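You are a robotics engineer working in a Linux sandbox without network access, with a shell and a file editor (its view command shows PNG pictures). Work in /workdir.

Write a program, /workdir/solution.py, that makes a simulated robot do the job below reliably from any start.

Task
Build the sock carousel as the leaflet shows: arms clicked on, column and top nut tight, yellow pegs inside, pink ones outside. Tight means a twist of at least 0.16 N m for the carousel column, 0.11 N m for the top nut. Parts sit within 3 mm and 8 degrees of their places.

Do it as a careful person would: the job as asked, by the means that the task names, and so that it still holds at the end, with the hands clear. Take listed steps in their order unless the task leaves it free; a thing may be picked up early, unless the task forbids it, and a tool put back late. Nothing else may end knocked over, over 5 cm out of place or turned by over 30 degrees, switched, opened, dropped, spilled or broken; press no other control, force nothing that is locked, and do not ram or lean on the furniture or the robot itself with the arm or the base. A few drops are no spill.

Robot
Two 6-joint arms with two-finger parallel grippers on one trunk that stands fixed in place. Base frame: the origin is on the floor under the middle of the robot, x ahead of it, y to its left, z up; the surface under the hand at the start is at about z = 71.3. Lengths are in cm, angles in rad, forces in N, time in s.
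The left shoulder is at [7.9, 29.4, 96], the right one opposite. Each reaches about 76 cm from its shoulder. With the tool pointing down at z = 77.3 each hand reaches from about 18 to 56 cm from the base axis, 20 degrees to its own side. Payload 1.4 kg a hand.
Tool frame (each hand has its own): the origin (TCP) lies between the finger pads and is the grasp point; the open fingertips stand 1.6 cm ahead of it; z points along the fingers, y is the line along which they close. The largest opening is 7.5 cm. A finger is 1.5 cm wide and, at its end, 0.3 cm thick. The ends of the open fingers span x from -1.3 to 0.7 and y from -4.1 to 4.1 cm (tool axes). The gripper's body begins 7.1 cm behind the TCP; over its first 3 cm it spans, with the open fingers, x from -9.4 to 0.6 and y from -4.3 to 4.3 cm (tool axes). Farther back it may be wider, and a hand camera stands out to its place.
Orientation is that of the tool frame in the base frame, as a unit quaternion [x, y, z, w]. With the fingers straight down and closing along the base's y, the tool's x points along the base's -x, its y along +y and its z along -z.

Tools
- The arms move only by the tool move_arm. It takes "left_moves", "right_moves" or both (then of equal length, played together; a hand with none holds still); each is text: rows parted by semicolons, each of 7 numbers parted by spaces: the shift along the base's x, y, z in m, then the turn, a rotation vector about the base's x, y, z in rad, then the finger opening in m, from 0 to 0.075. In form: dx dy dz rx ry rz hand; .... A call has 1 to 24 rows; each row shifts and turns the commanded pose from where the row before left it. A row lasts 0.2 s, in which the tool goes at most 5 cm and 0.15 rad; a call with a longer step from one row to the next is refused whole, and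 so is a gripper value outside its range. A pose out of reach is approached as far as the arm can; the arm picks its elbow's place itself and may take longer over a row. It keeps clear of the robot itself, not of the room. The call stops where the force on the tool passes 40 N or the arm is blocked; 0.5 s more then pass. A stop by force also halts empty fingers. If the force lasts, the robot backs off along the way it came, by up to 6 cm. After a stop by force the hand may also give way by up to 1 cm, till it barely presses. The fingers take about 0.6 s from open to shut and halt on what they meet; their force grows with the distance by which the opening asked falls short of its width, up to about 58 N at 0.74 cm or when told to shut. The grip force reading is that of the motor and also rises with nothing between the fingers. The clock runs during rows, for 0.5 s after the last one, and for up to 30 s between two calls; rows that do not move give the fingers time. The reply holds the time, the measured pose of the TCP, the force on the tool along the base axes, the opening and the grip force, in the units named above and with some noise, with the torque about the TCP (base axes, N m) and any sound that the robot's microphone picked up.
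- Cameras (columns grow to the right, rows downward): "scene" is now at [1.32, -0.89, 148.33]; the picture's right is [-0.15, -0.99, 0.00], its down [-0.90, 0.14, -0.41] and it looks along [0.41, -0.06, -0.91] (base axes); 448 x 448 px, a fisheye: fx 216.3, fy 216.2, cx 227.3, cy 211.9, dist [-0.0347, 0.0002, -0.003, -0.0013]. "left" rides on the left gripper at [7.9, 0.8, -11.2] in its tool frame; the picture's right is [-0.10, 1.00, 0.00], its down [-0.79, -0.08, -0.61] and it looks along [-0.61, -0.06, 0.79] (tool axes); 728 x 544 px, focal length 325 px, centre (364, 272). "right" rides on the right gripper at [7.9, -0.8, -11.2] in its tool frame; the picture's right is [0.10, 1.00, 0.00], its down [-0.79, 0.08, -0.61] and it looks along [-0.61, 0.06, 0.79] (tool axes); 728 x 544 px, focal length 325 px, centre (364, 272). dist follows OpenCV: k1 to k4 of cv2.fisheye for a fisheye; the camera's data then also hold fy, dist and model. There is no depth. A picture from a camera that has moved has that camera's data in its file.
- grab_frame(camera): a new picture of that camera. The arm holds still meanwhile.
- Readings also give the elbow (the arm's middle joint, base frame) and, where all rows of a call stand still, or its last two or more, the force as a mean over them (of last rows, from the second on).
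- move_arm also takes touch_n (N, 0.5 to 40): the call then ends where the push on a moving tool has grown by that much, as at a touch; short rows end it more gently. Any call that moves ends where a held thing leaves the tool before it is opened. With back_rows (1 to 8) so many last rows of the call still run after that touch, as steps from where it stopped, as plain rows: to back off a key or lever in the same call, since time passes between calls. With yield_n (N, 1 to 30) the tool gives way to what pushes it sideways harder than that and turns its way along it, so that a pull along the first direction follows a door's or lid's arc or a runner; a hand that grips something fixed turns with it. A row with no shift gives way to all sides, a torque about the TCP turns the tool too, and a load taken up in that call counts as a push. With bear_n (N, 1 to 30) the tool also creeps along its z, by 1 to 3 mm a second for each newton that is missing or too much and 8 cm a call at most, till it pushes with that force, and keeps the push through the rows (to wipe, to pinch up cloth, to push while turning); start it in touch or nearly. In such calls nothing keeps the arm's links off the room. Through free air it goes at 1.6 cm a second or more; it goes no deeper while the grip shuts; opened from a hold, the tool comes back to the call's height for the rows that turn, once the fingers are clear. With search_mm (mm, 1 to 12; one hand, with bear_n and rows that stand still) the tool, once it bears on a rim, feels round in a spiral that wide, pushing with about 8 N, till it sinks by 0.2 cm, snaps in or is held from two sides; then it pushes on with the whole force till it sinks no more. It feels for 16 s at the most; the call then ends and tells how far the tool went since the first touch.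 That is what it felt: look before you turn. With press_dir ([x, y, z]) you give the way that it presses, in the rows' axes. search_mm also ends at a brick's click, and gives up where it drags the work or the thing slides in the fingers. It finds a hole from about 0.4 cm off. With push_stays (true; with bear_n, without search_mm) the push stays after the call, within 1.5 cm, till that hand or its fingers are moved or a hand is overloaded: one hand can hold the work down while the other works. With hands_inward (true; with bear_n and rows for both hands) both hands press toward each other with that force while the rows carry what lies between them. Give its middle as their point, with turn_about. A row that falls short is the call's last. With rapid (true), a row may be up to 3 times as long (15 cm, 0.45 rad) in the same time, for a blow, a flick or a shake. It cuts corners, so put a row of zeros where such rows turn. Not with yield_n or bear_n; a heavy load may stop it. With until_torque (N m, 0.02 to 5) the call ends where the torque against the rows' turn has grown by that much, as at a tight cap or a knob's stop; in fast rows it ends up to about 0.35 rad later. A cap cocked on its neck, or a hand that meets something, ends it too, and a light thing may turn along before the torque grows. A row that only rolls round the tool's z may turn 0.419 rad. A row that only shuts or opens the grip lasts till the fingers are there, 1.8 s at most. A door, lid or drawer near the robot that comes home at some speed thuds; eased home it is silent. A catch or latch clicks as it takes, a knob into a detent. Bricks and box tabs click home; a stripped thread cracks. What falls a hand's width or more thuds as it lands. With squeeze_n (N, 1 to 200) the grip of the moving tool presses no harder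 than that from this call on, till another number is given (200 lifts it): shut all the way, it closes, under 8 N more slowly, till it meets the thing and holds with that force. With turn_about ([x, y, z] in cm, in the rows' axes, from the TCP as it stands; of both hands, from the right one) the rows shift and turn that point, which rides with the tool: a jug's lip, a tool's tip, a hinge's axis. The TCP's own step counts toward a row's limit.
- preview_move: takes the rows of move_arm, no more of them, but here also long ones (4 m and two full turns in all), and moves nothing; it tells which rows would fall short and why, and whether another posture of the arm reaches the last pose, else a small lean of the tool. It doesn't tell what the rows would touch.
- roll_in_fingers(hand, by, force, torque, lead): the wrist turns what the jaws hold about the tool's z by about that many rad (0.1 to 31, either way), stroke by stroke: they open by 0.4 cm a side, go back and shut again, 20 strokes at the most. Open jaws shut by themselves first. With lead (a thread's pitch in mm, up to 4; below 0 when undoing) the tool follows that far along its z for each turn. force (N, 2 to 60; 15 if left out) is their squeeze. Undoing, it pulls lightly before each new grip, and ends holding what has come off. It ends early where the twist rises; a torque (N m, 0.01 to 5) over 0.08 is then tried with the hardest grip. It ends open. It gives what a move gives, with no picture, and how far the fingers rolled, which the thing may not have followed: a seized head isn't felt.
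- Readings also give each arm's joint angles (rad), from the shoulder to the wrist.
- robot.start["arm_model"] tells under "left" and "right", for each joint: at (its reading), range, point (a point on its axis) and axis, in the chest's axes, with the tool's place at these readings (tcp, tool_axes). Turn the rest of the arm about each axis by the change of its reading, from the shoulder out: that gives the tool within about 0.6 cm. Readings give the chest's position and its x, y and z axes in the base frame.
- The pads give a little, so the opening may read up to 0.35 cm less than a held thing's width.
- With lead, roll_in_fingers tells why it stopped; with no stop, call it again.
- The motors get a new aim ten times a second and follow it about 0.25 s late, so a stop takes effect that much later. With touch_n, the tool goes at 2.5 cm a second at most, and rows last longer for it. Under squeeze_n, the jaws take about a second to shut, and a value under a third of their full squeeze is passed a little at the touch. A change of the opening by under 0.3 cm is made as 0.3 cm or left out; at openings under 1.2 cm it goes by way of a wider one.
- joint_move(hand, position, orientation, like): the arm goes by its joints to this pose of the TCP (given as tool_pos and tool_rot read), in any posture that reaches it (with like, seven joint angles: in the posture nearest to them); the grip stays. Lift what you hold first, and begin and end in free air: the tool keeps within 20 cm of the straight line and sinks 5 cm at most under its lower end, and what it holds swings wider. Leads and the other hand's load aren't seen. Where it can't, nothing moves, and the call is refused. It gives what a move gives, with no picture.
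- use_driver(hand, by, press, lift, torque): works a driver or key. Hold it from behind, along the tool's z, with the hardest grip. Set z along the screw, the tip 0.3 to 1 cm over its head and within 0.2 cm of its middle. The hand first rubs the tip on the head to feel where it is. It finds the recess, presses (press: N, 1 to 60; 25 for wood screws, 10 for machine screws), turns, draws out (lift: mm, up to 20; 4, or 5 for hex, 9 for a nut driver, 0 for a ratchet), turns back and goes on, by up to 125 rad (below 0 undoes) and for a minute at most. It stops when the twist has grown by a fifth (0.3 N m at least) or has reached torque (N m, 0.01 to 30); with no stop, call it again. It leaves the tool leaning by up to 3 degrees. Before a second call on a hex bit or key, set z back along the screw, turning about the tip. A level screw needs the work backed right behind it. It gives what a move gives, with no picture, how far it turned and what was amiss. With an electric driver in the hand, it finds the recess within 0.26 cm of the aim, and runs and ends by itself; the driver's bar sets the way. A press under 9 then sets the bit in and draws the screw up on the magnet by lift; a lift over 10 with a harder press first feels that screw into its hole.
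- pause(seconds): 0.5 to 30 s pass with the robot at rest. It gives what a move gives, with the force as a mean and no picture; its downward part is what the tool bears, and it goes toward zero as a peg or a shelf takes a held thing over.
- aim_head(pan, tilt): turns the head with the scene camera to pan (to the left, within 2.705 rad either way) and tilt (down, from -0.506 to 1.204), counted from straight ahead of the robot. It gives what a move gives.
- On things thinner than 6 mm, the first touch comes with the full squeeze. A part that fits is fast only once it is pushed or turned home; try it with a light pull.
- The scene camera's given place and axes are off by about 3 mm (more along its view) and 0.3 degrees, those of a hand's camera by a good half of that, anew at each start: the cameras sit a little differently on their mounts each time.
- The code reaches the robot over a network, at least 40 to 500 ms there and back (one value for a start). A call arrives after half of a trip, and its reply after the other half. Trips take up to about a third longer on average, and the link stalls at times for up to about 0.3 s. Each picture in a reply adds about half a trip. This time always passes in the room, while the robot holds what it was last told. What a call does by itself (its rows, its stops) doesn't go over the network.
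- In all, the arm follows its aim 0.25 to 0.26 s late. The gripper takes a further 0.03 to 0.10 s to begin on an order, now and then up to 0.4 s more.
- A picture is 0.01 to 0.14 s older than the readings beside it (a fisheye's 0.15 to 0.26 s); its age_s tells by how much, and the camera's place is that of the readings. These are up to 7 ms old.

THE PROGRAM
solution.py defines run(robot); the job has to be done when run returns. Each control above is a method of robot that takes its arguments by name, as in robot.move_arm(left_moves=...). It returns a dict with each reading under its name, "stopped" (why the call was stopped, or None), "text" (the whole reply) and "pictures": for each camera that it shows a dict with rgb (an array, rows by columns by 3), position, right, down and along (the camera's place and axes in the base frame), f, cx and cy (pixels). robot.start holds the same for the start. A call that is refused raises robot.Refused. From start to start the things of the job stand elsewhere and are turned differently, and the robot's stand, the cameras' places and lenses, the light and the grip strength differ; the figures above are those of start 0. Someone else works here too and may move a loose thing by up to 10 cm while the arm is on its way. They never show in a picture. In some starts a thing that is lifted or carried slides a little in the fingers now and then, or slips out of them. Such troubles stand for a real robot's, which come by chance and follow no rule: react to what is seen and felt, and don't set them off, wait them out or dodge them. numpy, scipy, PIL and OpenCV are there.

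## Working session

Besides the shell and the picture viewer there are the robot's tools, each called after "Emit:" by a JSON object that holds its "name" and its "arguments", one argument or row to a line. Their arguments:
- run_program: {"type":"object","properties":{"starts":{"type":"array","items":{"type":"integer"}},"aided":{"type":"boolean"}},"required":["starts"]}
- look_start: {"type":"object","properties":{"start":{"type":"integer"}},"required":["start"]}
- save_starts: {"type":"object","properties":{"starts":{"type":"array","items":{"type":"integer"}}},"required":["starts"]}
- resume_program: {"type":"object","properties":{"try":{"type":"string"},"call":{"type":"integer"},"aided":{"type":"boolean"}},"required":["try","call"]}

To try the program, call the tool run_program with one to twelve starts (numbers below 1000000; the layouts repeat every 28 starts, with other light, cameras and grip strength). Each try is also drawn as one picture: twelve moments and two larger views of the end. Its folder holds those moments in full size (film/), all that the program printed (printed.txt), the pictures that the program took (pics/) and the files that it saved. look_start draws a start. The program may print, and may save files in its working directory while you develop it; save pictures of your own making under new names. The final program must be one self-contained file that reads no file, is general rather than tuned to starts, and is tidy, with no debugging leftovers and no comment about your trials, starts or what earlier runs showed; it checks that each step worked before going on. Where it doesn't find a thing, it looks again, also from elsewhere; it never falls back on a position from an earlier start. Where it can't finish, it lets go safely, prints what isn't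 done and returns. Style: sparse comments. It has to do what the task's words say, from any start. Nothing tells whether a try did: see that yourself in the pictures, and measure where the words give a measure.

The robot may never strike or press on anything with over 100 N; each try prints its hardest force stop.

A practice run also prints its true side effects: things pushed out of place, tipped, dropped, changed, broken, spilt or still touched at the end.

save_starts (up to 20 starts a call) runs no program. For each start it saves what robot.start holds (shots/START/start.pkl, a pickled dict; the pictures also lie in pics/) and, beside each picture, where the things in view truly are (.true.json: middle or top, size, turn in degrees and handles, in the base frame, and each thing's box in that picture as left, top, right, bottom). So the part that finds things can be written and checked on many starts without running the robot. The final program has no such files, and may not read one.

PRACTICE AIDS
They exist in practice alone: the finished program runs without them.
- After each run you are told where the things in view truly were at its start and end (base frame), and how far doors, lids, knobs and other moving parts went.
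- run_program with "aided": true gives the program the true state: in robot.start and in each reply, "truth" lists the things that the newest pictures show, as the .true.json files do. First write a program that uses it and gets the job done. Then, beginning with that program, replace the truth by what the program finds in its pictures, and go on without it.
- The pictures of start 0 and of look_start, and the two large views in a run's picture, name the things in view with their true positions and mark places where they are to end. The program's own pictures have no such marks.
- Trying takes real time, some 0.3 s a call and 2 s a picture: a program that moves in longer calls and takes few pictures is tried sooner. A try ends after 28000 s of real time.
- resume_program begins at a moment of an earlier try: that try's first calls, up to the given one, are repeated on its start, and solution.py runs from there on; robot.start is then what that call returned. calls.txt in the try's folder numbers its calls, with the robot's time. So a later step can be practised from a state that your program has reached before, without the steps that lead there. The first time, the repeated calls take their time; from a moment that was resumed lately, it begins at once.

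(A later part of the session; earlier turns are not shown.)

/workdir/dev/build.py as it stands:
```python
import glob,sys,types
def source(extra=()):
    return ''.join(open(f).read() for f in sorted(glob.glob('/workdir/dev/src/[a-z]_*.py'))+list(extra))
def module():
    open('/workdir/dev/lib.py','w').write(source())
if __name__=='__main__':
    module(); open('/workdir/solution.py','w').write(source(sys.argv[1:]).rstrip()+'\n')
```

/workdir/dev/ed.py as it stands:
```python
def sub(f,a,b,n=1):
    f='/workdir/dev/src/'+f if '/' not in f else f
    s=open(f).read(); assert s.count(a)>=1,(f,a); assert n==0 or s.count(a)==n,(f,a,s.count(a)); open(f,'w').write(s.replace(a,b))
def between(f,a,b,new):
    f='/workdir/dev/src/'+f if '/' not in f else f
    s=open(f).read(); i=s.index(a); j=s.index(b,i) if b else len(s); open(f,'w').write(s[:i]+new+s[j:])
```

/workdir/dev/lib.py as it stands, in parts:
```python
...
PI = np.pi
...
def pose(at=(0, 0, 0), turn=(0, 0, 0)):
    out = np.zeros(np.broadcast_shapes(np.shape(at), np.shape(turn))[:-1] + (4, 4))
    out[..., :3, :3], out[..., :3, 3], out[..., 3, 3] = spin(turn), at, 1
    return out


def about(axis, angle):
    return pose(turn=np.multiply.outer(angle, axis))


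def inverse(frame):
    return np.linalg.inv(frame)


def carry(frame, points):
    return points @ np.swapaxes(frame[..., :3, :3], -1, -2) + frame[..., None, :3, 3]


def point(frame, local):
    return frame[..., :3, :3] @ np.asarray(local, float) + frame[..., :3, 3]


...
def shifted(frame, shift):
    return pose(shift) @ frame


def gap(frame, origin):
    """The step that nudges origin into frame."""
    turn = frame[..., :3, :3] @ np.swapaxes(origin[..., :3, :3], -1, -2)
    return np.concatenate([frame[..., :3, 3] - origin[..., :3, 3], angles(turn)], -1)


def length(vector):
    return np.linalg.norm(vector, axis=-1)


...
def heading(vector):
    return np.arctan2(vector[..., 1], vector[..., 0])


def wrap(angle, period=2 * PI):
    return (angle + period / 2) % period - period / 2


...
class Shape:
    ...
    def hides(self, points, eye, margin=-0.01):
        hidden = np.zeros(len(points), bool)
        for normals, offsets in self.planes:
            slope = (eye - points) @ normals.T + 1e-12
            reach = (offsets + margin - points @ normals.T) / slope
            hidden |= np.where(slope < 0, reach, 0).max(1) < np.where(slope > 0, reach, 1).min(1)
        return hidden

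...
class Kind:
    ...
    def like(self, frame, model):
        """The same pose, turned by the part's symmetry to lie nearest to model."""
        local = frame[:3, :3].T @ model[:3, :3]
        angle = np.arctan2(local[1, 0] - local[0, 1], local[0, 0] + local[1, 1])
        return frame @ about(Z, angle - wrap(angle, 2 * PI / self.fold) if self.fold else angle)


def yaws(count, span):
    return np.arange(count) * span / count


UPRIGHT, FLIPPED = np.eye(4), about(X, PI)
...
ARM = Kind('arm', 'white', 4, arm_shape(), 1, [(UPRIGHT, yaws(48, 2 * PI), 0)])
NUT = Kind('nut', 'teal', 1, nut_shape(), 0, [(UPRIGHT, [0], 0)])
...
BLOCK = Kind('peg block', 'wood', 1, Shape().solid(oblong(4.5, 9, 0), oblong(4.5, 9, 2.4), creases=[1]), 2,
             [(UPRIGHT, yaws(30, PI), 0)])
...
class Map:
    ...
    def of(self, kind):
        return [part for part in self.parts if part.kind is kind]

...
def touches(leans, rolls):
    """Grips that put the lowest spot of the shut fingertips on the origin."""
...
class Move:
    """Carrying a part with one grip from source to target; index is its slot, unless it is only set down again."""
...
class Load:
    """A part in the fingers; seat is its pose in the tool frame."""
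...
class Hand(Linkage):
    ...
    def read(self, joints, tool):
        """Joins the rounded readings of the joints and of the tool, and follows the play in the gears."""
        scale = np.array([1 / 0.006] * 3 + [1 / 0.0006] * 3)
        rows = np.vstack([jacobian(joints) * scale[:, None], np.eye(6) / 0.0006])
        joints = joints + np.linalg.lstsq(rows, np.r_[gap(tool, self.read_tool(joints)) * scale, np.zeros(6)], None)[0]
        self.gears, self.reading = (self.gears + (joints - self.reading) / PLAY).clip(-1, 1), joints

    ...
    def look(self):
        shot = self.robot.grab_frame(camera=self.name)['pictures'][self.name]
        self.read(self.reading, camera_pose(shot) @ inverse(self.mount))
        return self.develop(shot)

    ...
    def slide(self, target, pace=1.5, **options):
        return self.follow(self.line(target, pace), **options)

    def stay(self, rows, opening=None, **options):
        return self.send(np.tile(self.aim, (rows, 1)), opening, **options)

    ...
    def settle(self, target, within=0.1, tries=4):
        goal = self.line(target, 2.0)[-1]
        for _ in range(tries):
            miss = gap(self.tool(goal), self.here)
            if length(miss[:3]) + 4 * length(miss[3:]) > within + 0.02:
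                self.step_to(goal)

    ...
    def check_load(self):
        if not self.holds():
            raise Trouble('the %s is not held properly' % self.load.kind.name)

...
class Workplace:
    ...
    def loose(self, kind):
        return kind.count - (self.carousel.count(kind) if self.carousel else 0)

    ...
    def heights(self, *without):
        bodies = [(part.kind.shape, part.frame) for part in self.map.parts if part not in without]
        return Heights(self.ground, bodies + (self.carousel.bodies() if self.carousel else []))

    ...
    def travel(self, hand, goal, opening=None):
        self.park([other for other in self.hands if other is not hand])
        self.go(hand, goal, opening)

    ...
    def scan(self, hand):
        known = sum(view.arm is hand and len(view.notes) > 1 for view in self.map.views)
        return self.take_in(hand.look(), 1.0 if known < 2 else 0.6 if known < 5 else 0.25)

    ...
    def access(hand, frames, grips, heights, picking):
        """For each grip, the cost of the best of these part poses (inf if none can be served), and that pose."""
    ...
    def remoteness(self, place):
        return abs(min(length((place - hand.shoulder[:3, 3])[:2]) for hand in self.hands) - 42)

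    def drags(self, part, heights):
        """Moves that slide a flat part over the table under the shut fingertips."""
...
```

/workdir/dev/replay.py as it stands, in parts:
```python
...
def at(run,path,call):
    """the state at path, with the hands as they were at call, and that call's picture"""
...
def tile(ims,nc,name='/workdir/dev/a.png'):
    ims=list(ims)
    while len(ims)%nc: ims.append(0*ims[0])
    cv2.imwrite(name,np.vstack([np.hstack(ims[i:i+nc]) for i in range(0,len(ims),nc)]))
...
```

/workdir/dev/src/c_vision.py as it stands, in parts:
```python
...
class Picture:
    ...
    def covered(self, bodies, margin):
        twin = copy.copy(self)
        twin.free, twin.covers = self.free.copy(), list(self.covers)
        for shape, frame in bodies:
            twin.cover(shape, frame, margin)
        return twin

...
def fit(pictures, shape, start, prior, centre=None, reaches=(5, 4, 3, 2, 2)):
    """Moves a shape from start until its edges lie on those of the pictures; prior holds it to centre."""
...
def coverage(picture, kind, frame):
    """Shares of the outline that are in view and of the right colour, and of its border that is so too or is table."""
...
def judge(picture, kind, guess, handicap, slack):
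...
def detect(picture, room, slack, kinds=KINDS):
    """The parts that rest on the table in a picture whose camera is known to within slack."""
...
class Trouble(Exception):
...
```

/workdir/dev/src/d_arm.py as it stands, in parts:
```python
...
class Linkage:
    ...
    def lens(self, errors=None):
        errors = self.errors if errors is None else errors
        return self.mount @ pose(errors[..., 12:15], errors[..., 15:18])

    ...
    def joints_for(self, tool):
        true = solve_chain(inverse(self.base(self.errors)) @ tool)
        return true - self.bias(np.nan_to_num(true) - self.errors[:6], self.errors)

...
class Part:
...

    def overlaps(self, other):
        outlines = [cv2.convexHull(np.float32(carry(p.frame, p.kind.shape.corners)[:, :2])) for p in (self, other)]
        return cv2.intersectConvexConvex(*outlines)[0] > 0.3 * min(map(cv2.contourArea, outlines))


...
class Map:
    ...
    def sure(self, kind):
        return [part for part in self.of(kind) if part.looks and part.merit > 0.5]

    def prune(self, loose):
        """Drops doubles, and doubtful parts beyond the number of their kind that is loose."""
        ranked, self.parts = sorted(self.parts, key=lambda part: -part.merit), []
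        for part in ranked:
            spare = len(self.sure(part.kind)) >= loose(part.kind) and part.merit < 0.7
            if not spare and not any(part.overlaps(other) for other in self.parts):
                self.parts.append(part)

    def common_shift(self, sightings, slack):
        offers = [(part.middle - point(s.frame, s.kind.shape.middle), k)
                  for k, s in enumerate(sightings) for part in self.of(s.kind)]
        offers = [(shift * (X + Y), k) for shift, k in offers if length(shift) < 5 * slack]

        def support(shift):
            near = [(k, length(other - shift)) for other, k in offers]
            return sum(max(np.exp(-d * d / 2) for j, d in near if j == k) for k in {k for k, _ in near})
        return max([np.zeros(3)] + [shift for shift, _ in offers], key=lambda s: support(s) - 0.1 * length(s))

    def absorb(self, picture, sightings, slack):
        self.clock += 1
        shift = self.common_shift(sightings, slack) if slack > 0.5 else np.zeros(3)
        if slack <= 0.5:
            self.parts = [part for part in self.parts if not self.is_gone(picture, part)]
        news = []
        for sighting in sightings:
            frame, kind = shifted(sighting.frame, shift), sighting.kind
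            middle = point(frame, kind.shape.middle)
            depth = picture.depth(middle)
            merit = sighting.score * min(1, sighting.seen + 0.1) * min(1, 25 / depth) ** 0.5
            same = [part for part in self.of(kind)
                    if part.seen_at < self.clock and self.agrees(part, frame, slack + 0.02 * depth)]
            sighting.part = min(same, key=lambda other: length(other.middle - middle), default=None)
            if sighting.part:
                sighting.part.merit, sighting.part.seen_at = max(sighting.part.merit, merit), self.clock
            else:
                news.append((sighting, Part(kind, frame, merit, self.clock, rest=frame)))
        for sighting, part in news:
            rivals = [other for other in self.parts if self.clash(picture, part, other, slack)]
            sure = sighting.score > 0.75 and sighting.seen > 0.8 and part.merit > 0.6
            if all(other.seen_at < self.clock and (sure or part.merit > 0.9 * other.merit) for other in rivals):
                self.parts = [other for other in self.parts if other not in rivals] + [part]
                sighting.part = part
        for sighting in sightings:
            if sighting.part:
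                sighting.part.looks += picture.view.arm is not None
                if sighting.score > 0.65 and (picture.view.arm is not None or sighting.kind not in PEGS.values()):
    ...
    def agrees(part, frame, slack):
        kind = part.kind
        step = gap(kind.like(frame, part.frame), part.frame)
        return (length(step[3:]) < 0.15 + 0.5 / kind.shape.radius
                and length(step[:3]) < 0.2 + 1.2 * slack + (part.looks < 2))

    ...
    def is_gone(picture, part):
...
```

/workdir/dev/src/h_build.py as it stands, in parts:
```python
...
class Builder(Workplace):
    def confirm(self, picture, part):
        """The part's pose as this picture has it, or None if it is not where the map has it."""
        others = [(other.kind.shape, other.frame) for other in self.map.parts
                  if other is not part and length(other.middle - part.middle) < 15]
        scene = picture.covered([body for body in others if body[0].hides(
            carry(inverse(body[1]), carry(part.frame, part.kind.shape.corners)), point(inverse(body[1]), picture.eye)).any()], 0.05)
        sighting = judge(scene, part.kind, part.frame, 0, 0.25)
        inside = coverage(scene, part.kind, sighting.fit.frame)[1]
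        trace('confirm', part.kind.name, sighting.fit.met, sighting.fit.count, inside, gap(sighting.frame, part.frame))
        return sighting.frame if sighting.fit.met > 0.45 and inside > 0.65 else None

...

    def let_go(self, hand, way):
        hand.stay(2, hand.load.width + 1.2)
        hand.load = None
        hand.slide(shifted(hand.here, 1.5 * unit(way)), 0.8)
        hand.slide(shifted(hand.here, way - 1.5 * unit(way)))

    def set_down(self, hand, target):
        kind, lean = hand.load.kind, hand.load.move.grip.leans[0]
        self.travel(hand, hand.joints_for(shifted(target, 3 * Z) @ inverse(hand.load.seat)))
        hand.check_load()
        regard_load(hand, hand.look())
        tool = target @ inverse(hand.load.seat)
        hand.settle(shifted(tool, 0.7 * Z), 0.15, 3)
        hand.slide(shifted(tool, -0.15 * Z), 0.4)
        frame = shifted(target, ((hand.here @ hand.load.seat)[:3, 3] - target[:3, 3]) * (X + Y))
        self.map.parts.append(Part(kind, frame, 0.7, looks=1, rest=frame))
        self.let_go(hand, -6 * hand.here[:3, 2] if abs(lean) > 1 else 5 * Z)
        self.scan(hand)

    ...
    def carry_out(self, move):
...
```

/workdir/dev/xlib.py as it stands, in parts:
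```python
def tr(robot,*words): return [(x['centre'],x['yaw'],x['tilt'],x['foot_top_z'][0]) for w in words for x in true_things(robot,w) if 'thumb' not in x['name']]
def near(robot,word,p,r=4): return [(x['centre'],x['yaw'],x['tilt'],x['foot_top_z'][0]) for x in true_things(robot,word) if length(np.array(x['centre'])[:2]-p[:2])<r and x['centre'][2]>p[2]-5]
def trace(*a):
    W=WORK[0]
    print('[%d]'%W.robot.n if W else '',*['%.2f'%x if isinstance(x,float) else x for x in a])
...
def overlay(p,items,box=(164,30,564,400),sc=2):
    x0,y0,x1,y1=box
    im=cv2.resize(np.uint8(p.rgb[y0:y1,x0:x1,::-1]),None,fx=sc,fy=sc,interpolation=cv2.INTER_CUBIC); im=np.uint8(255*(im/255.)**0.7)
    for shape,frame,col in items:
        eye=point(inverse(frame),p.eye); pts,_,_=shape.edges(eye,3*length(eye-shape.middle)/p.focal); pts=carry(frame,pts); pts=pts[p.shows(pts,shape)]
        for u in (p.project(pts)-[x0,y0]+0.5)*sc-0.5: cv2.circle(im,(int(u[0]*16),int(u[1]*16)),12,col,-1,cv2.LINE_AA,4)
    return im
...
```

View /workdir/dev/a.png

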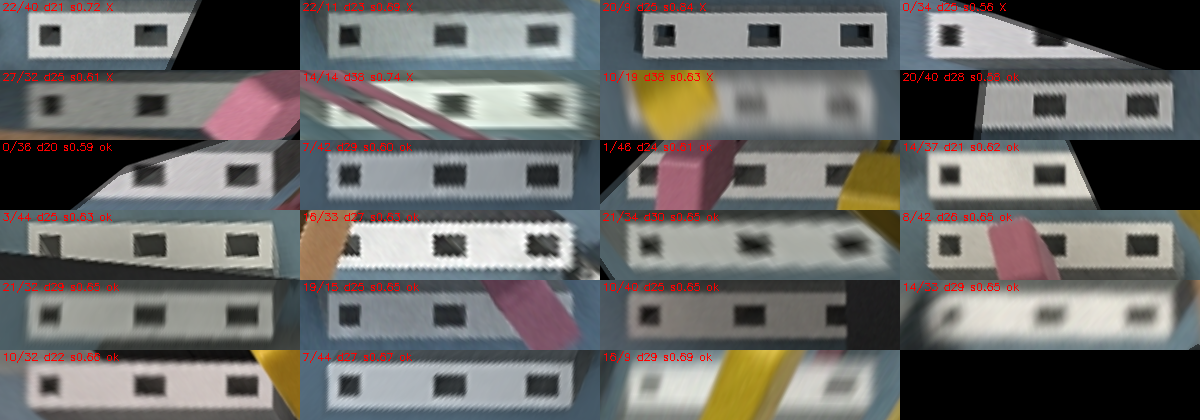

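```bash
cd /workdir; cat > /tmp/e.py <<'EOF'
import sys; sys.path.insert(0,'/workdir/dev')
from ed import *
sub('d_arm.py',"if length(shift) < 5 * slack]","if length(shift) < max(5 * slack, 2)]")
sub('d_arm.py','''        shift = self.common_shift(sightings, slack) if slack > 0.5 else np.zeros(3)
        if slack <= 0.5:
            self.parts = [part for part in self.parts if not self.is_gone(picture, part)]
        news = []
''','''        shift, news = self.common_shift(sightings, slack), []
''')
sub('d_arm.py','''        for sighting, part in news:
''','''        if slack <= 0.5:
            self.parts = [part for part in self.parts if part.seen_at == self.clock
                          or not self.is_gone(picture, replace(part, frame=shifted(part.frame, -shift)))]
        for sighting, part in news:
''')
sub('d_arm.py','''    def prune(self, loose):
        """Drops doubles, and doubtful parts beyond the number of their kind that is loose."""
        ranked, self.parts = sorted(self.parts, key=lambda part: -part.merit), []
        for part in ranked:
            spare = len(self.sure(part.kind)) >= loose(part.kind) and part.merit < 0.7
            if not spare and not any(part.overlaps(other) for other in self.parts):
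                self.parts.append(part)
''','''    def put(self, kind, frame, merit, old=None):
        self.parts = [part for part in self.parts if part is not old] + [Part(kind, frame, merit, looks=1, rest=frame)]

    def prune(self, loose):
        """Drops doubles, and doubtful parts beyond the number of their kind that is loose."""
        ranked, self.parts = sorted(self.parts, key=lambda part: -part.merit), []
        for part in ranked:
            spare = len(self.sure(part.kind)) >= loose(part.kind) and part.merit < 0.7
            if not spare and not any(part.overlaps(other) for other in self.parts):
                self.parts.append(part)
''')
sub('d_arm.py','''    def overlaps(self, other):
''','''    def overlaps(self, other):
        if (self.kind is BLOCK) != (other.kind is BLOCK):
            return False
''')
between('h_build.py','    def confirm(self','    def let_go','''    def confirm(self, picture, part, planned, slack):
        """The motion that takes the part from planned to where this picture has it."""
        kind, corners = part.kind, carry(part.frame, part.kind.shape.corners)
        others = [(other.kind.shape, other.frame) for other in self.map.parts
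                  if other is not part and length(other.middle - part.middle) < 15]
        scene = picture.covered([(shape, frame) for shape, frame in others
                                 if shape.hides(carry(inverse(frame), corners), point(inverse(frame), picture.eye)).any()], 0.05)
        sighting = judge(scene, kind, planned if slack < 1 else part.frame, 0, 0.25)
        inside = coverage(scene, kind, sighting.fit.frame)[1]
        trace('confirm', kind.name, sighting.fit.met, sighting.fit.count, inside, gap(sighting.frame, planned))
        if part not in self.map.parts or sighting.fit.met < 0.45 or inside < 0.55:
            part.merit *= 0.8
        elif self.map.agrees(replace(part, frame=sighting.frame), planned, slack):
            return kind.like(sighting.frame, planned) @ inverse(planned)
        else:
            self.map.put(kind, sighting.frame, 0.6, part)
        raise Trouble('the %s is not where it was' % kind.name)

    def approach(self, move, way, opening):
        """Comes to within way of a grip and looks at the part again; gives the motion that mends the plan."""
        hand, planned = move.hand, move.part.frame
        self.travel(hand, hand.joints_for(shifted(move.source @ move.grip.frames[0], way)), opening)
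        picture = self.scan(hand)
        picture.camera = hand.here @ hand.lens()
        return self.confirm(picture, move.part, planned, 1.3)

    def pick(self, move):
        hand, part, grip, width = move.hand, move.part, move.grip.frames[0], move.grip.widths[0]
        planned, tool = part.frame, move.source @ grip
        motion = self.approach(move, -6 * tool[:3, 2], width + 1.9)
        hand.settle(motion @ tool @ pose(-2.4 * Z), 0.3, 3)
        tool = self.confirm(hand.look(), part, motion @ planned, 0.5) @ motion @ tool
        if not hand.slide(tool, 0.8):
            raise Trouble('something is in the way of the %s' % part.kind.name)
        hand.settle(tool, 0.3, 3)
        trace('pick miss', gap(tool, hand.here))
        hand.stay(1, 0, squeeze_n=200)
        self.map.parts.remove(part)
        step = gap(inverse(hand.here) @ tool, UPRIGHT) * [1, 0, 1, 0, 1, 0]
        hand.load = Load(part.kind, pose(step[:3], step[3:]) @ inverse(grip), width, move)
        hand.check_load()
        hand.slide(shifted(hand.here, 4 * Z))
        hand.check_load()

    def drag(self, move):
        hand, part = move.hand, move.part
        tool = self.approach(move, 4 * Z, 0.0) @ move.source @ move.grip.frames[0]
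        hand.settle(shifted(tool, 1.3 * Z), 0.25, 3)
        hand.slide(tool, 0.4, push=2)
        start = hand.here
        trace('drag from', gap(start, tool), hand.force, tr(hand.robot, part.kind.name))
        hand.slide(shifted(tool, move.way), 0.6, push=2.5)
        self.map.put(part.kind, shifted(part.frame, (hand.here - start)[:3, 3] * (X + Y)), 0.55, part)
        trace('drag to', gap(hand.here, shifted(tool, move.way)), hand.force, move.way)
        hand.slide(shifted(hand.here, 4 * Z), 0.8)
        self.scan(hand)
        trace('dragged', self.map.parts[-1].middle, tr(hand.robot, part.kind.name))

''')
sub('h_build.py',"self.map.parts.append(Part(kind, frame, 0.7, looks=1, rest=frame))","self.map.put(kind, frame, 0.7)")
EOF
python3 /tmp/e.py; dev/go 38.16 41 "test(W,NUT)"
```

```text
runs/038_start16
```

Emit:
{"name": "resume_program", "arguments": {
  "try": "038_start16",
  "call": 41,
  "aided": true
}}

```text
start 16: the program ran to its end; ended at 128 s after 17 calls; force stops 0; side effects: none; picture: runs/042_start16/film.png
truly, at the start (base frame, cm): weighted carousel foot middle [34.1, 19.3, 75.8], turned -40.0 degrees; carousel hub middle [66.0, -17.7, 75.1], turned 162.0 degrees; carousel arm middle [29.0, -6.2, 74.5], turned 125.0 degrees; carousel arm middle [43.3, -3.0, 74.5], turned 165.0 degrees; carousel arm middle [60.2, 0.8, 74.5], turned 26.0 degrees; carousel arm middle [44.0, 5.2, 74.5], turned -51.0 degrees; yellow sock peg middle [59.9, -13.6, 76.6], turned 132.0 degrees; yellow sock peg middle [39.7, -8.8, 76.6], turned -60.0 degrees; yellow sock peg middle [49.9, 10.7, 76.6], turned -27.0 degrees; yellow sock peg middle [53.5, 13.4, 76.6], turned -44.0 degrees; pink sock peg middle [35.6, -3.6, 76.6],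 turned 68.0 degrees; pink sock peg middle [35.0, 3.2, 76.6], turned 143.0 degrees; pink sock peg middle [66.0, -1.0, 76.6], turned 70.0 degrees; pink sock peg middle [44.2, 14.8, 76.6], turned -118.0 degrees; carousel column middle [23.0, 6.6, 75.6], turned 139.0 degrees; top nut middle [73.9, -7.9, 75.0], turned -27.0 degrees
truly, at the end (base frame, cm): weighted carousel foot middle [34.1, 19.3, 75.8], turned -40.0 degrees; carousel hub middle [66.0, -17.7, 75.1], turned 162.0 degrees; carousel arm middle [29.0, -6.2, 74.5], turned 125.0 degrees; carousel arm middle [43.3, -3.0, 74.5], turned 165.0 degrees; carousel arm middle [60.2, 0.8, 74.5], turned 26.0 degrees; carousel arm middle [44.0, 5.2, 74.5], turned -51.0 degrees; yellow sock peg middle [59.9, -13.6, 76.6], turned 132.0 degrees; pink sock peg middle [66.0, -1.0, 76.6], turned 70.0 degrees; carousel column middle [23.0, 6.6, 75.6], turned 139.0 degrees; top nut middle [71.4, -7.0, 75.0], turned -29.0 degrees; peg block middle [50.9, -12.0, 75.2], turned -45.0 degrees; winch leaflet middle [21.8, 67.1, 88.7], turned -45.0 degrees; thumb nut middle [18.7, 44.9, 74.7], turned 135.0 degrees; spacer sleeve middle [23.3, 49.5, 76.3], turned -45.0 degrees; winch plate middle [10.3, 55.5, 77.9], turned -45.0 degrees; winch bridge middle [1.1, 46.3, 74.4], turned -45.0 degrees
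[ 19.29  80.85  41.73   9.72  -7.52 -93.5 ]
[41] move nut 12.53 right [0.91] [0.41] [0.] None [74.3  -7.65 75.  ]
[43] confirm nut 0.56 108.00 0.99 [-0.6   0.37  0.02 -0.    0.    0.09]
[47] drag from [-0.01  0.1  -0.24  0.    0.    0.  ] [-8.3 -3.4  5. ] [([74.0, -7.9, 75.0], -27.0, 0, 74.0)]
[48] drag to [-0.69 -0.94 -2.37 -0.02  0.04 -0.01] [ 7.2  1.7 -2.4] [-5.64  2.05  0.  ]
[50] dragged [36.06 -3.74 76.65] [([73.1, -7.6, 75.0], -28.0, 0, 74.0)]
[ 19.95  77.93  47.85   6.47  -7.11 -92.97]
[50] move nut 12.28 right [0.91] [0.41] [0.] None [73.43 -7.31 75.  ]
[52] confirm nut 0.71 108.00 0.99 [-0.31  0.2   0.   -0.    0.   -0.04]
[55] drag from [-0.14  0.04 -0.24 -0.    0.   -0.  ] [-4.7 -3.1  4.3] [([73.2, -7.6, 75.0], -28.0, 0, 74.0)]
[56] drag to [-0.65 -0.89 -2.24 -0.02  0.05 -0.01] [ 6.7  2.  -0.9] [-5.64  2.05  0.  ]
[58] dragged [36.05 -3.76 76.65] [([71.4, -7.0, 75.0], -29.0, 0, 74.0)]
```

```bash
cd /workdir; python3 dev/film.py 42 "[43,50,52,58]" 2 1.3 "(150,60,600,420)"; python3 dev/brief.py 42 "range(44,51)" nut; ls runs/042_start16/film
```

```text
[43, 50, 52, 58]
44 r move 7 [-1.01  0.17 -2.86] o0.0  pos [72.37 -8.39 77.82] w 0.0 g 39.0 F [2.3 0.7 1.5] Tz 0.04   (array([73.9, -7.9, 75. ]), -27.0, 0)
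45 r move 4 [-0.13  0.3  -0.36] o0.0  pos [72.35 -8.3  77.62] w 0.0 g 39.3 F [0.8 0.6 1.9] Tz -0.04   (array([73.9, -7.9, 75. ]), -27.0, 0)
46 r move 4 [-0.03 -0.18 -0.25] o0.0  pos [72.23 -8.3  77.27] w 0.0 g 39.4 F [ 1.2 -0.4  0.9] Tz -0.02   (array([73.9, -7.9, 75. ]), -27.0, 0)
47 r move 4 [-0.99 -0.02 -3.36] o0.0  pos [72.23 -8.14 75.68] w 0.0 g 37.9 F [-8.3 -3.4  5. ] Tz -0.03   (array([74. , -7.9, 75. ]), -27.0, 0)
48 r move 10 [-5.73  1.68  1.6 ] o0.0  pos [65.88 -7.22 73.54] w 0.0 g 39.3 F [ 7.2  1.7 -2.4] Tz 0.06   (array([73.1, -7.6, 75. ]), -28.0, 0)
49 r move 6 [ 0.29 -0.41  3.9 ] o0.0  pos [65.73 -7.35 76.75] w 0.0 g 38.8 F [ 6.   1.6 -2.8] Tz 0.02   (array([73.1, -7.6, 75. ]), -28.0, 0)
50 look
00_95s.png
01_100s.png
02_100s.png
03_107s.png
04_107s.png
05_113s.png
06_113s.png
07_120s.png
08_120s.png
09_127s.png
10_127s.png
11_128s.png
```

View /workdir/dev/a.png

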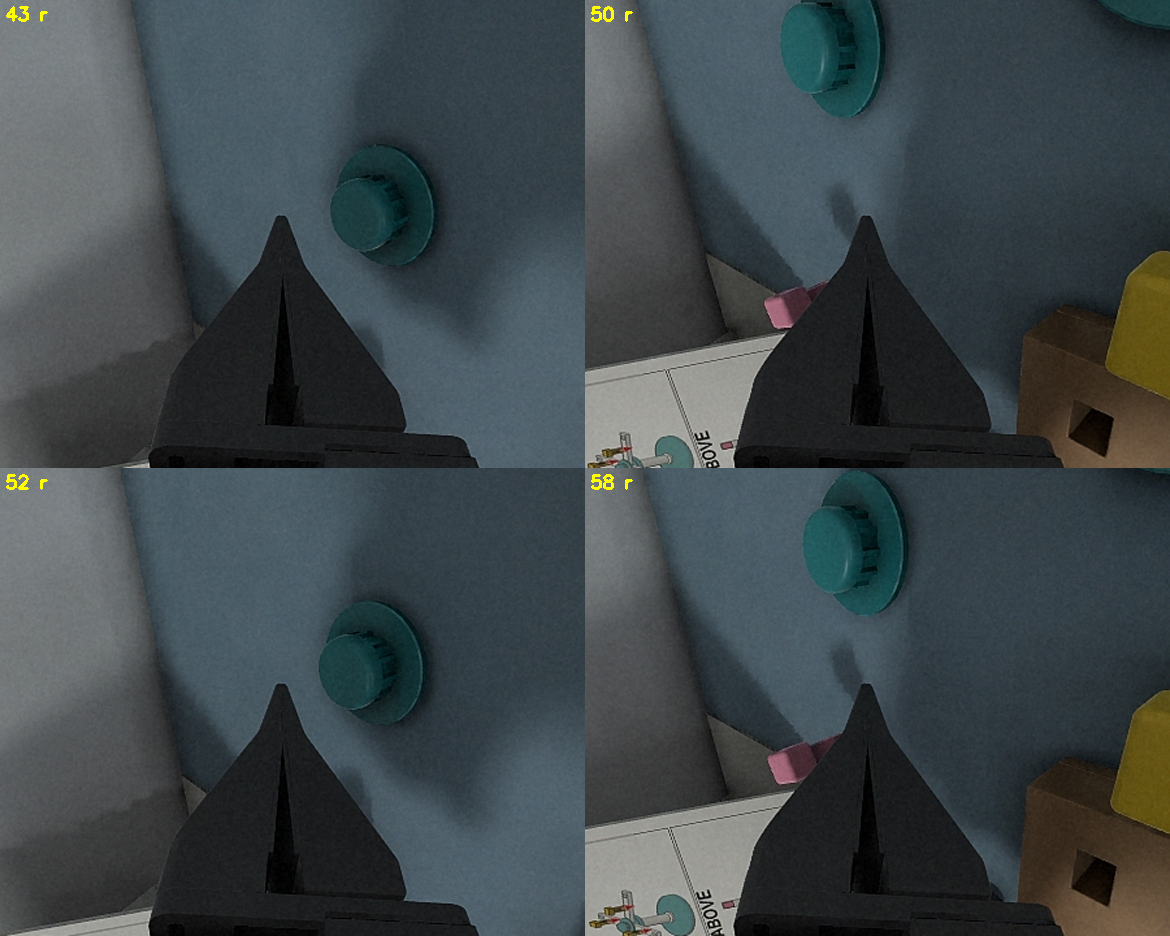

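```bash
cd /workdir; cat > /tmp/x.py <<'EOF'
def test(W,kind,rolls,leans=(46,52),n=1):
    global TOUCHES
    part=max(W.map.of(kind),key=lambda p:W.remoteness(p.middle))
    TOUCHES=touches(list(leans),rolls)
    for k in range(n):
        ms=[m for m in W.drags(part,W.heights(part)) if length(m.way)<4]
        if not ms: print('none',kind.name,rolls); return
        m=min(ms,key=lambda m:m.cost*0.1+W.remoteness(part.middle+m.way)); print(kind.name,rolls,np.degrees(m.hand.joints_for(m.source@m.grip.frames[0])),m.source[:3,3]-part.middle)
        try: W.carry_out(m)
        except Trouble as t: print(t)
        part=min(W.map.of(kind),key=lambda p:length(p.middle-part.middle))
EOF
sed -i "s/trace('drag from', gap(start, tool), hand.force, tr(hand.robot, part.kind.name))/trace('drag from', gap(start, tool), hand.force, near(hand.robot, part.kind.name, part.middle, 8))/; s/trace('dragged', self.map.parts\[-1\].middle, tr(hand.robot, part.kind.name))/trace('dragged', near(hand.robot, part.kind.name, part.middle, 8))/" dev/src/h_build.py
dev/go 38.16 41 "test(W,ARM,[0]); test(W,ARM,[90,-90]); test(W,HUB,[0]); test(W,HUB,[90,-90]); test(W,NUT,[0],(46,52,57)); test(W,NUT,[90,-90],(46,52,57));test(W,NUT,[0],(46,52,57))"
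```

```text
runs/038_start16
```

Emit:
{"name": "resume_program", "arguments": {
  "try": "038_start16",
  "call": 41,
  "aided": true
}}

```text
start 16: the program ran to its end; ended at 162 s after 33 calls; force stops 0; side effects: none; picture: runs/043_start16/film.png
truly, at the start (base frame, cm): weighted carousel foot middle [34.1, 19.3, 75.8], turned -40.0 degrees; carousel hub middle [66.0, -17.7, 75.1], turned 162.0 degrees; carousel arm middle [29.0, -6.2, 74.5], turned 125.0 degrees; carousel arm middle [43.3, -3.0, 74.5], turned 165.0 degrees; carousel arm middle [60.2, 0.8, 74.5], turned 26.0 degrees; carousel arm middle [44.0, 5.2, 74.5], turned -51.0 degrees; yellow sock peg middle [59.9, -13.6, 76.6], turned 132.0 degrees; yellow sock peg middle [39.7, -8.8, 76.6], turned -60.0 degrees; yellow sock peg middle [49.9, 10.7, 76.6], turned -27.0 degrees; yellow sock peg middle [53.5, 13.4, 76.6], turned -44.0 degrees; pink sock peg middle [35.6, -3.6, 76.6], turned 68.0 degrees; pink sock peg middle [35.0, 3.2, 76.6], turned 143.0 degrees; pink sock peg middle [66.0, -1.0, 76.6], turned 70.0 degrees; pink sock peg middle [44.2, 14.8, 76.6], turned -118.0 degrees; carousel column middle [23.0, 6.6, 75.6], turned 139.0 degrees; top nut middle [73.9, -7.9, 75.0], turned -27.0 degrees
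truly, at the end (base frame, cm): weighted carousel foot middle [34.1, 19.3, 75.8], turned -40.0 degrees; carousel hub middle [62.7, -17.7, 75.1], turned 160.0 degrees; carousel arm middle [30.9, -4.4, 74.5], turned 129.0 degrees; carousel arm middle [43.3, -3.0, 74.5], turned 165.0 degrees; carousel arm middle [60.4, 0.9, 74.5], turned 26.0 degrees; carousel arm middle [44.0, 5.2, 74.5], turned -51.0 degrees; pink sock peg middle [66.0, -1.0, 76.6], turned 70.0 degrees; carousel column middle [23.0, 6.6, 75.6], turned 139.0 degrees; top nut middle [73.9, -7.9, 75.0], turned -27.0 degrees; peg block middle [50.9, -12.0, 75.2], turned -45.0 degrees; winch leaflet middle [21.8, 67.1, 88.7], turned -45.0 degrees; thumb nut middle [18.7, 44.9, 74.7], turned 135.0 degrees; spacer sleeve middle [23.3, 49.5, 76.3], turned -45.0 degrees; winch plate middle [10.3, 55.5, 77.9], turned -45.0 degrees; winch bridge middle [1.1, 46.3, 74.4], turned -45.0 degrees; spacer sleeve middle [27.2, 45.6, 76.3], turned -45.0 degrees
arm [0] [31.35 71.85 49.89 17.38 12.48 14.68] [1.62 0.79 0.5 ]
[41] move arm 3.72 right [0.8] [0.32] [0.] None [60.56  0.96 74.51]
[43] confirm arm 0.98 171.00 1.00 [-0.39  0.15 -0.    0.   -0.    0.02]
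[46] drag from [ 0.07 -0.06  0.04  0.   -0.01  0.  ] [-1.1 -1.2  3.8] [([60.4, 0.9, 74.5], 26.0, 0, 74.0)]
[47] drag to [ 0.47 -0.55 -1.03 -0.   -0.01 -0.01] [ 7.8  3.2 -0.6] [-2.82  1.03  0.  ]
[49] dragged [([60.4, 0.9, 74.5], 26.0, 0, 74.0)]
arm [90, -90] [ 15.91  37.54 128.14   3.43 -42.75  25.22] [ 1.62 -2.28  0.5 ]
[49] move arm 4.59 right [0.8] [0.32] [0.] None [29.46 -6.17 74.51]
[51] confirm arm 0.99 144.00 1.00 [ 0.04  0.05 -0.    0.   -0.   -0.01]
[53] drag from [-0.26 -0.07 -0.06 -0.    0.01  0.  ] [-0.6  0.3  4.7] [([29.0, -6.2, 74.5], 125.0, 0, 74.0)]
[54] drag to [-0.5  -0.1  -0.1  -0.    0.02  0.  ] [-3.5 -1.4  4.6] [2.3  1.93 0.  ]
[56] dragged [([30.9, -4.4, 74.5], 129.0, 0, 74.0)]
hub [0] [  8.4   62.87  68.38   8.97 -14.39 -12.37] [-1.    0.04  0.08]
[56] move hub 3.68 right [0.8] [0.32] [0.] None [ 66.5  -17.52  75.05]
[58] confirm hub 0.82 88.20 0.98 [-0.03 -0.08  0.    0.   -0.    0.04]
[61] drag from [ 0.    0.05  0.11  0.   -0.01  0.  ] [-2.5  0.5  3.8] [([66.0, -17.5, 75.1], 161.0, 0, 74.0)]
[62] drag to [-0.19  0.32 -0.99  0.    0.    0.01] [ 6.   2.  -0.6] [-2.82 -1.03  0.  ]
[64] dragged [([66.0, -17.5, 75.1], 161.0, 0, 74.0)]
hub [90, -90] [  0.74  74.58  50.81  22.2  -29.07  58.82] [-1.    0.04  0.08]
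[64] move hub 3.83 right [0.8] [0.32] [0.] None [ 67.04 -17.27  75.05]
[66] confirm hub 0.81 87.75 0.99 [-0.82  0.17  0.01 -0.   -0.   -0.07]
[68] drag from [ 0.15  0.05  0.25 -0.   -0.01 -0.  ] [-8.9  0.1  5.2] [([66.0, -17.4, 75.1], 161.0, 0, 74.0)]
[69] drag to [ 0.49  0.18  0.08 -0.   -0.03  0.  ] [6.9 0.9 1.8] [-2.82 -1.03  0.  ]
[71] dragged [([62.7, -17.7, 75.1], 160.0, 0, 74.0)]
none nut [0]
nut [90, -90] [ 19.72  83.1   37.1   12.05  -7.27 -93.31] [-0.46  0.52  1.  ]
[71] move nut 4.86 right [0.91] [0.41] [0.] None [74.33 -7.63 75.01]
[74] confirm nut 0.30 108.00 0.83 [-0.43  0.01  0.03 -0.    0.   -0.02]
the nut is not where it was
none nut [0]
```

```bash
cd /workdir; cat dev/sim.py dev/simall; ls /tmp/sim* 2>/dev/null | head
```

```text
"""offline planning on true layouts: python3 dev/sim.py 'starts' [v]"""
import sys,time,json,pickle; sys.path.insert(0,'/workdir/dev')
import build
exec(build.source()); np.set_printoptions(precision=1,suppress=True,linewidth=200)
def trace(*a): pass
NAMES={'weighted carousel foot':FOOT,'carousel hub':HUB,'carousel arm':ARM,'yellow sock peg':PEGS['yellow'],'pink sock peg':PEGS['pink'],'carousel column':COLUMN,'top nut':NUT,'peg block':BLOCK}
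class Rob: pass
DB=pickle.load(open('/workdir/dev/truth.pkl','rb'))
def state(path):
    reg={'kind%d'%i:k for i,k in enumerate(KINDS)}; reg.update({'cls'+n:v for n,v in globals().items() if isinstance(v,type)}); reg['robot']=None; reg['none']=None
    class U(pickle.Unpickler):
        def persistent_load(s,k): return reg[k]
    return U(open(path,'rb')).load()
def world(s):
    W=state(DB[s]['state']); old=W.map.parts; W.map.parts=[]; W.doubt=0
    p=DB[s]['scene']; W.room=W.map.room=Room(plan_view(dict(p,rgb=cv2.imdecode(p['rgb'],1))))
    for t in DB[s]['things']:
        if t['name']=='carousel leaflet': W.room.leaflet=pose([*t['centre'][:2],74],heading(W.room.leaflet[:3,0])*Z)@pose(-9.65*X)
    W.ground=Heights.ground(W.room,W.hands)
    for h in W.hands: h.aim=h.reading=W.parking(h); h.errors=USUAL_ERRORS.copy()
    for t in DB[s]['things']:
        c=np.array(t['centre'])
        if t['name']=='weighted carousel foot': W.carousel=Carousel(c); W.carousel.spun=about(Z,W.random.uniform(0,PI/2))
        elif t['name'] in NAMES:
            k=NAMES[t['name']]; rest=k.rests[0][0]; yaw=np.radians(t['yaw'])
            if k is COLUMN:
                m=[p for p in old if p.kind is COLUMN][0]; rest=UPRIGHT if t['tilt']<10 else rest; yaw=heading(m.frame[:3,2])
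            f=lying_at(k,rest,yaw,c)
            if k in PEGS.values():
                if t['tilt']>20: f=pose(c)@about(Z,np.radians(LEAN_YAW))@about(X,np.radians(t['tilt']))@pose(-k.shape.middle)
                else: f=shifted(f,(t['foot_top_z'][0]-74)*Z)
            W.map.parts.append(Part(k,f,0.9,looks=3,rest=f))
    return W
LEAN_YAW=45
def picture(W,marks=(),k=6):
    H=W.heights(); im=np.uint8(255-np.clip((H.top-74)*25+40*(H.top>74),0,255)); im=cv2.cvtColor(im,cv2.COLOR_GRAY2BGR)
    P=lambda p:(int((p[1]-H.CORNER[1])/H.STEP),int((p[0]-H.CORNER[0])/H.STEP))
    for h in W.hands:
        for r in (56,66,72): cv2.circle(im,P(h.shoulder[:2,3]),int(r/H.STEP),(200,150,150),1)
    for q in W.map.parts:
        col={'yellow':(0,200,220),'pink':(180,100,255),'teal':(140,140,0),'wood':(30,90,160),'white':(255,100,0)}[q.kind.colour]
        cv2.fillConvexPoly(im,cv2.convexHull(np.int32([P(p) for p in carry(q.frame,q.kind.shape.corners)])),col)
        if q.kind is ARM: cv2.circle(im,P(point(q.frame,[PIN_HOLE,0,0])),3,(0,0,0),-1)
    for p in marks: cv2.circle(im,P(p),22,(0,0,255),2)
    return np.ascontiguousarray(im[150:530,100:760][::-1,::-1])
if __name__=='__main__':
  ims=[]
  for s in eval(sys.argv[1]):
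    t0=time.time()
    try: W=world(s)
    except Exception as e: print(s,'no world',repr(e)); continue
    C=W.carousel; out=[]; bad=[]; im0=None; marks=[]; W0=world(s)
    for kind in FITTINGS:
        n=0
        while W.loose(kind) and W.map.of(kind):
            try:
                m=(not C.count(ARM) and W.rescue()) or W.choose(kind); n+=1
                if n>8+kind.count: raise Trouble('loops')
            except Trouble as e:
                ps=list(W.map.of(kind)); bad.append((kind.name,str(e)[:20],[(p.middle[:2],int(min(length((p.middle-h.shoulder[:3,3])[:2]) for h in W.hands))) for p in ps])); marks+=[p.middle for p in ps]
                W.map.parts=[p for p in W.map.parts if p not in ps]; break
            if m.spin: out.append('s%.0f'%(m.spin*57.3)); C.spun=about(Z,m.spin)@C.spun
            out.append('%s%s%s%.0f:%.1f'%(kind.name[0].upper() if (m.index is not None) else '~>'[int(m.grip.widths[0]==0)]+m.part.kind.name[0],m.hand.name[0],'*' if m.grip.costs[0]-0.5*m.grip.leans[0]**2>0.1 else '',m.grip.leans[0]*57.3,m.cost))
            if (m.index is not None): W.map.parts.remove(m.part); C.filled.append((kind,m.index)); C.update()
            else: m.part.frame=m.target if m.grip.widths[0] else shifted(m.part.frame,m.way)
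        while W.loose(kind): C.filled.append((kind,[i for i in range(4) if (kind,i) not in C.filled][0])); C.update()
    print(s,'%.0fs'%(time.time()-t0),' '.join(out),'\n     BAD %s'%bad if bad else '',flush=True)
    im=picture(W0,marks); cv2.putText(im,str(s),(5,25),0,0.9,(0,0,255),2); ims.append(im)
  while len(ims)%3: ims.append(0*ims[0])
  cv2.imwrite('/workdir/dev/%s.png'%(sys.argv[2] if len(sys.argv)>2 else 'a'),np.vstack([np.hstack(ims[i:i+3]) for i in range(0,len(ims),3)]))
#!/bin/bash
cd /workdir; A=${1:-"list(range(28))"}
(timeout 570 python3 dev/sim.py "$A[::2]" a > /tmp/s1.txt 2>&1 &  timeout 570 python3 dev/sim.py "$A[1::2]" b > /tmp/s2.txt 2>&1; wait); cat /tmp/s1.txt /tmp/s2.txt | cut -c1-${2:-330}
```

```bash
cd /workdir; python3 - <<'EOF'
s=open('dev/sim.py').read()
s=s.replace("            if (m.index is not None): W.map.parts.remove(m.part)","""            if not m.grip.widths[0]:
                r=(m.part.middle-m.hand.shoulder[:3,3])[:2]; out[-1]+='[d%.0f roll%.0f way%.0f@%.0f yaw%.0f]'%(length(r),np.degrees(m.hand.joints_for(m.source@m.grip.frames[0])[5]),length(m.way),np.degrees(wrap(heading(m.way)-heading(r))),np.degrees(wrap(heading(m.part.frame[:3,0])-heading(r))))
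            if (m.index is not None): W.map.parts.remove(m.part)""")
open('dev/sim.py','w').write(s)
EOF
dev/simall "[0,4,6,7,10,11,16,17,19,20,24,25,26]" 600 > /tmp/o.txt; grep -o '^[0-9]* \|>[^ ]*\[[^]]*\]' /tmp/o.txt | tr '\n' ' '
```

```text
0  >hl57:62.1[d72 roll-114 way6@-141 yaw44] >hl46:4.9[d68 roll7 way6@-178 yaw47] 6  >nl46:6.8[d67 roll-7 way3@-117 yaw-45] 10  >ar30:6.6[d24 roll-28 way3@-94 yaw-146] 16  >nr46:5.2[d71 roll90 way12@-118 yaw-45] 19  >nr52:6.6[d73 roll-93 way9@-162 yaw-88] 24  >nl40:5.0[d67 roll73 way12@-126 yaw123] 26  >ar40:48.3[d62 roll0 way6@-173 yaw-80] >ar30:6.5[d56 roll13 way6@-132 yaw-79] >nr52:4.9[d71 roll80 way9@-142 yaw-8] 4  >ar46:8.6[d70 roll-6 way3@-142 yaw-28] 7  >nr57:5.3[d69 roll-20 way6@-138 yaw147] 11  >hr52:8.3[d70 roll-17 way3@-102 yaw-62] 17  >ar30:6.1[d16 roll76 way3@-9 yaw64] 20  >ar46:10.9[d72 roll96 way9@-163 yaw-89] 25  >nl52:7.7[d67 roll-5 way3@-18 yaw38] 
```

```bash
cd /workdir; cat > /tmp/x.py <<'EOF'
def test(W,variants):
    hand=W.hands[1]; at=np.array([60.2,0.8,74.5])
    for lean,roll,push,x0,dx in variants:
        part=min(W.map.of(ARM),key=lambda p:length(p.middle-at)); at=part.middle
        T=touches([lean],[roll]); spots=pose(point(part.frame,[x0,0,1]))@about(Z,yaws(24,2*PI))
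        c,src=W.access(hand,spots,T,W.heights(part),False)
        if not np.isfinite(c[0]): print('no',lean,roll); continue
        move=Move(0,part,hand,T,src[0],src[0])
        try: tool=W.approach(move,4*Z,0.0)@src[0]@T.frames[0]
        except Trouble as t: print(t); continue
        hand.settle(shifted(tool,1.3*Z),0.25,3); hand.slide(tool,0.4,push=push)
        s=hand.here; a=near(hand.robot,'arm',at,5)
        hand.slide(shifted(tool,dx*part.frame[:3,0]),0.4,push=push)
        e=gap(hand.here,s)[:3]; f=hand.force
        hand.slide(shifted(hand.here,4*Z),0.8); W.scan(hand)
        b=near(hand.robot,'arm',at,5)
        print('>>',lean,roll,push,np.degrees(hand.joints).round(),'start',gap(s,tool)[:3],'hand',e,'F',f,'part',np.array(b[0][0])-a[0][0],b[0][1]-a[0][1])
EOF
dev/go 38.16 41 "test(W,[(46,0,2.5,2.6,-1.6),(46,0,6,2.6,-1.6),(46,90,2.5,2.6,-1.6),(46,-90,2.5,2.6,-1.6),(46,45,2.5,2.6,-1.6),(46,-45,5,2.6,-1.6),(30,0,2.5,2.6,-1.6),(46,0,2.5,1.0,1.6),(46,0,2.5,3.6,-3),(46,0,2.5,1.2,-4),(15,0,2.5,2.6,-1.6),(0,0,2.5,2.6,-1.6)])"
```

```text
runs/038_start16
```

Emit:
{"name": "resume_program", "arguments": {
  "try": "038_start16",
  "call": 41,
  "aided": true
}}

```text
start 16: the program ran to its end; ended at 206 s after 59 calls; force stops 0; side effects: none; picture: runs/044_start16/film.png
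truly, at the start (base frame, cm): weighted carousel foot middle [34.1, 19.3, 75.8], turned -40.0 degrees; carousel hub middle [66.0, -17.7, 75.1], turned 162.0 degrees; carousel arm middle [29.0, -6.2, 74.5], turned 125.0 degrees; carousel arm middle [43.3, -3.0, 74.5], turned 165.0 degrees; carousel arm middle [60.2, 0.8, 74.5], turned 26.0 degrees; carousel arm middle [44.0, 5.2, 74.5], turned -51.0 degrees; yellow sock peg middle [59.9, -13.6, 76.6], turned 132.0 degrees; yellow sock peg middle [39.7, -8.8, 76.6], turned -60.0 degrees; yellow sock peg middle [49.9, 10.7, 76.6], turned -27.0 degrees; yellow sock peg middle [53.5, 13.4, 76.6], turned -44.0 degrees; pink sock peg middle [35.6, -3.6, 76.6], turned 68.0 degrees; pink sock peg middle [35.0, 3.2, 76.6], turned 143.0 degrees; pink sock peg middle [66.0, -1.0, 76.6], turned 70.0 degrees; pink sock peg middle [44.2, 14.8, 76.6], turned -118.0 degrees; carousel column middle [23.0, 6.6, 75.6], turned 139.0 degrees; top nut middle [73.9, -7.9, 75.0], turned -27.0 degrees
truly, at the end (base frame, cm): weighted carousel foot middle [34.1, 19.3, 75.8], turned -40.0 degrees; carousel hub middle [66.0, -17.7, 75.1], turned 162.0 degrees; carousel arm middle [29.0, -6.2, 74.5], turned 125.0 degrees; carousel arm middle [43.3, -3.0, 74.5], turned 165.0 degrees; carousel arm middle [58.6, 1.4, 74.5], turned 29.0 degrees; carousel arm middle [44.0, 5.2, 74.5], turned -51.0 degrees; yellow sock peg middle [49.9, 10.7, 76.6], turned -27.0 degrees; yellow sock peg middle [53.5, 13.4, 76.6], turned -44.0 degrees; pink sock peg middle [66.0, -1.0, 76.6], turned 70.0 degrees; carousel column middle [23.0, 6.6, 75.6], turned 139.0 degrees; top nut middle [73.9, -7.9, 75.0], turned -27.0 degrees; peg block middle [50.9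, -12.0, 75.2], turned -45.0 degrees; carousel leaflet middle [57.4, 26.9, 87.3], turned -44.0 degrees; winch leaflet middle [21.8, 67.1, 88.7], turned -45.0 degrees; thumb nut middle [18.7, 44.9, 74.7], turned 135.0 degrees; spacer sleeve middle [23.3, 49.5, 76.3], turned -45.0 degrees
[43] confirm arm 0.96 165.00 0.99 [-0.62  0.32 -0.   -0.    0.    0.01]
>> 46 0 2.5 [32. 66. 56. 16. 12. 15.] start [ 0.23 -0.02  0.03] hand [-1.25 -0.39 -0.11] F [6.8 3.3 1.8] part [0. 0. 0.] 0.0
[52] confirm arm 0.99 158.00 1.00 [-0.44  0.61 -0.   -0.    0.    0.01]
>> 46 0 6 [32. 66. 54. 18. 13. 15.] start [-0.27 -0.31 -0.08] hand [-0.91 -0.11 -0.03] F [4.5 2.3 5.3] part [0. 0. 0.] 0.0
[61] confirm arm 0.97 156.00 0.99 [ 0.05  0.22 -0.01 -0.    0.    0.  ]
>> 46 90 2.5 [ 21.  67.  60.  14. -16.  76.] start [-0.27  0.08 -0.17] hand [-0.87 -1.11  0.05] F [7.1 4.  0.8] part [0. 0. 0.] 0.0
[71] confirm arm 0.99 148.00 0.92 [ 0.45  0.13 -0.01  0.   -0.   -0.01]
>> 46 -90 2.5 [ 33.  63.  69.   6.   3. -84.] start [-0.17 -0.22 -0.31] hand [-1.19 -0.41  0.02] F [ 5.8  3.2 -0.6] part [0. 0. 0.] 0.0
[79] confirm arm 0.24 183.00 0.00 [-1.47 -2.57  0.    0.   -0.   -2.94]
the arm is not where it was
[81] confirm arm 0.97 178.00 0.73 [-0.49  0.53  0.01 -0.    0.    0.  ]
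>> 46 -45 5 [ 33.  67.  56.  17.   2. -40.] start [-0.16 -0.18 -0.11] hand [-1.37 -0.77 -0.57] F [6.2 3.3 2. ] part [-0.3  0.6  0. ] 4.0
no 30 0
[88] confirm arm 0.99 172.00 0.99 [ 0.17  0.81 -0.    0.    0.    0.07]
>> 46 0 2.5 [32. 81. 23. 34.  9. 12.] start [-0.21 -0.2   0.09] hand [1.84 1.32 0.33] F [-7.9 -4.3  3.7] part [0.1 0.  0. ] 0.0
no 46 0
[95] confirm arm 0.99 178.00 0.98 [ 0.27  1.26 -0.    0.    0.    0.07]
>> 46 0 2.5 [32. 60. 66. 12. 10. 12.] start [0.15 0.09 0.22] hand [-3.78 -2.04 -0.78] F [ 6.6  4.7 -0.7] part [-3.2 -0.9  0. ] 0.0
no 15 0
no 0 0
```

```bash
cd /workdir; cat > /tmp/t.py <<'EOF'
import sys; sys.path.insert(0,'/workdir/dev')
from replay import *
st=glob.glob('/workdir/runs/038_start16/state_41.pkl')[0]
ims=[]
for run,call,kind,c in (('43',74,NUT,[73.9,-7.9,75]),('44',79,ARM,[60.2,.8,74.5]),('44',43,ARM,[60.2,.8,74.5]),('42',43,NUT,[73.9,-7.9,75])):
    W,h,p=at(run,st,call)
    S=detect(p,W.room,0.25)
    print(run,call,p.light,[(s.kind.name,point(s.frame,s.kind.shape.middle),round(s.score,2),round(s.fit.met,2),round(s.seen,2),round(s.fit.frame[2,3]-s.frame[2,3],2)) for s in S if length(s.frame[:3,3]-c)<8])
    ims.append(overlay(p,[(s.kind.shape,s.fit.frame,(0,0,255)) for s in S],(164,30,564,330),1.5))
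tile(ims,2)
EOF
python3 /tmp/t.py
```

```text
43 74 78.55252843188661 [('nut', array([73.32, -6.6 , 75.  ]), np.float64(0.85), np.float64(0.7), np.float64(1.0), np.float64(0.14))]
44 79 91.00472630373562 [('arm', array([61.29,  1.73, 74.5 ]), np.float64(0.98), np.float64(0.97), np.float64(1.0), np.float64(-0.04)), ('pink peg', array([65.79, -0.53, 76.65]), np.float64(0.81), np.float64(0.79), np.float64(0.81), np.float64(0.0))]
44 43 91.31580058967344 [('pink peg', array([65.86, -0.18, 76.65]), np.float64(0.91), np.float64(0.88), np.float64(1.0), np.float64(0.06))]
42 43 77.4504154434299 [('nut', array([73.54, -6.78, 75.  ]), np.float64(0.86), np.float64(0.73), np.float64(1.0), np.float64(0.14))]
```

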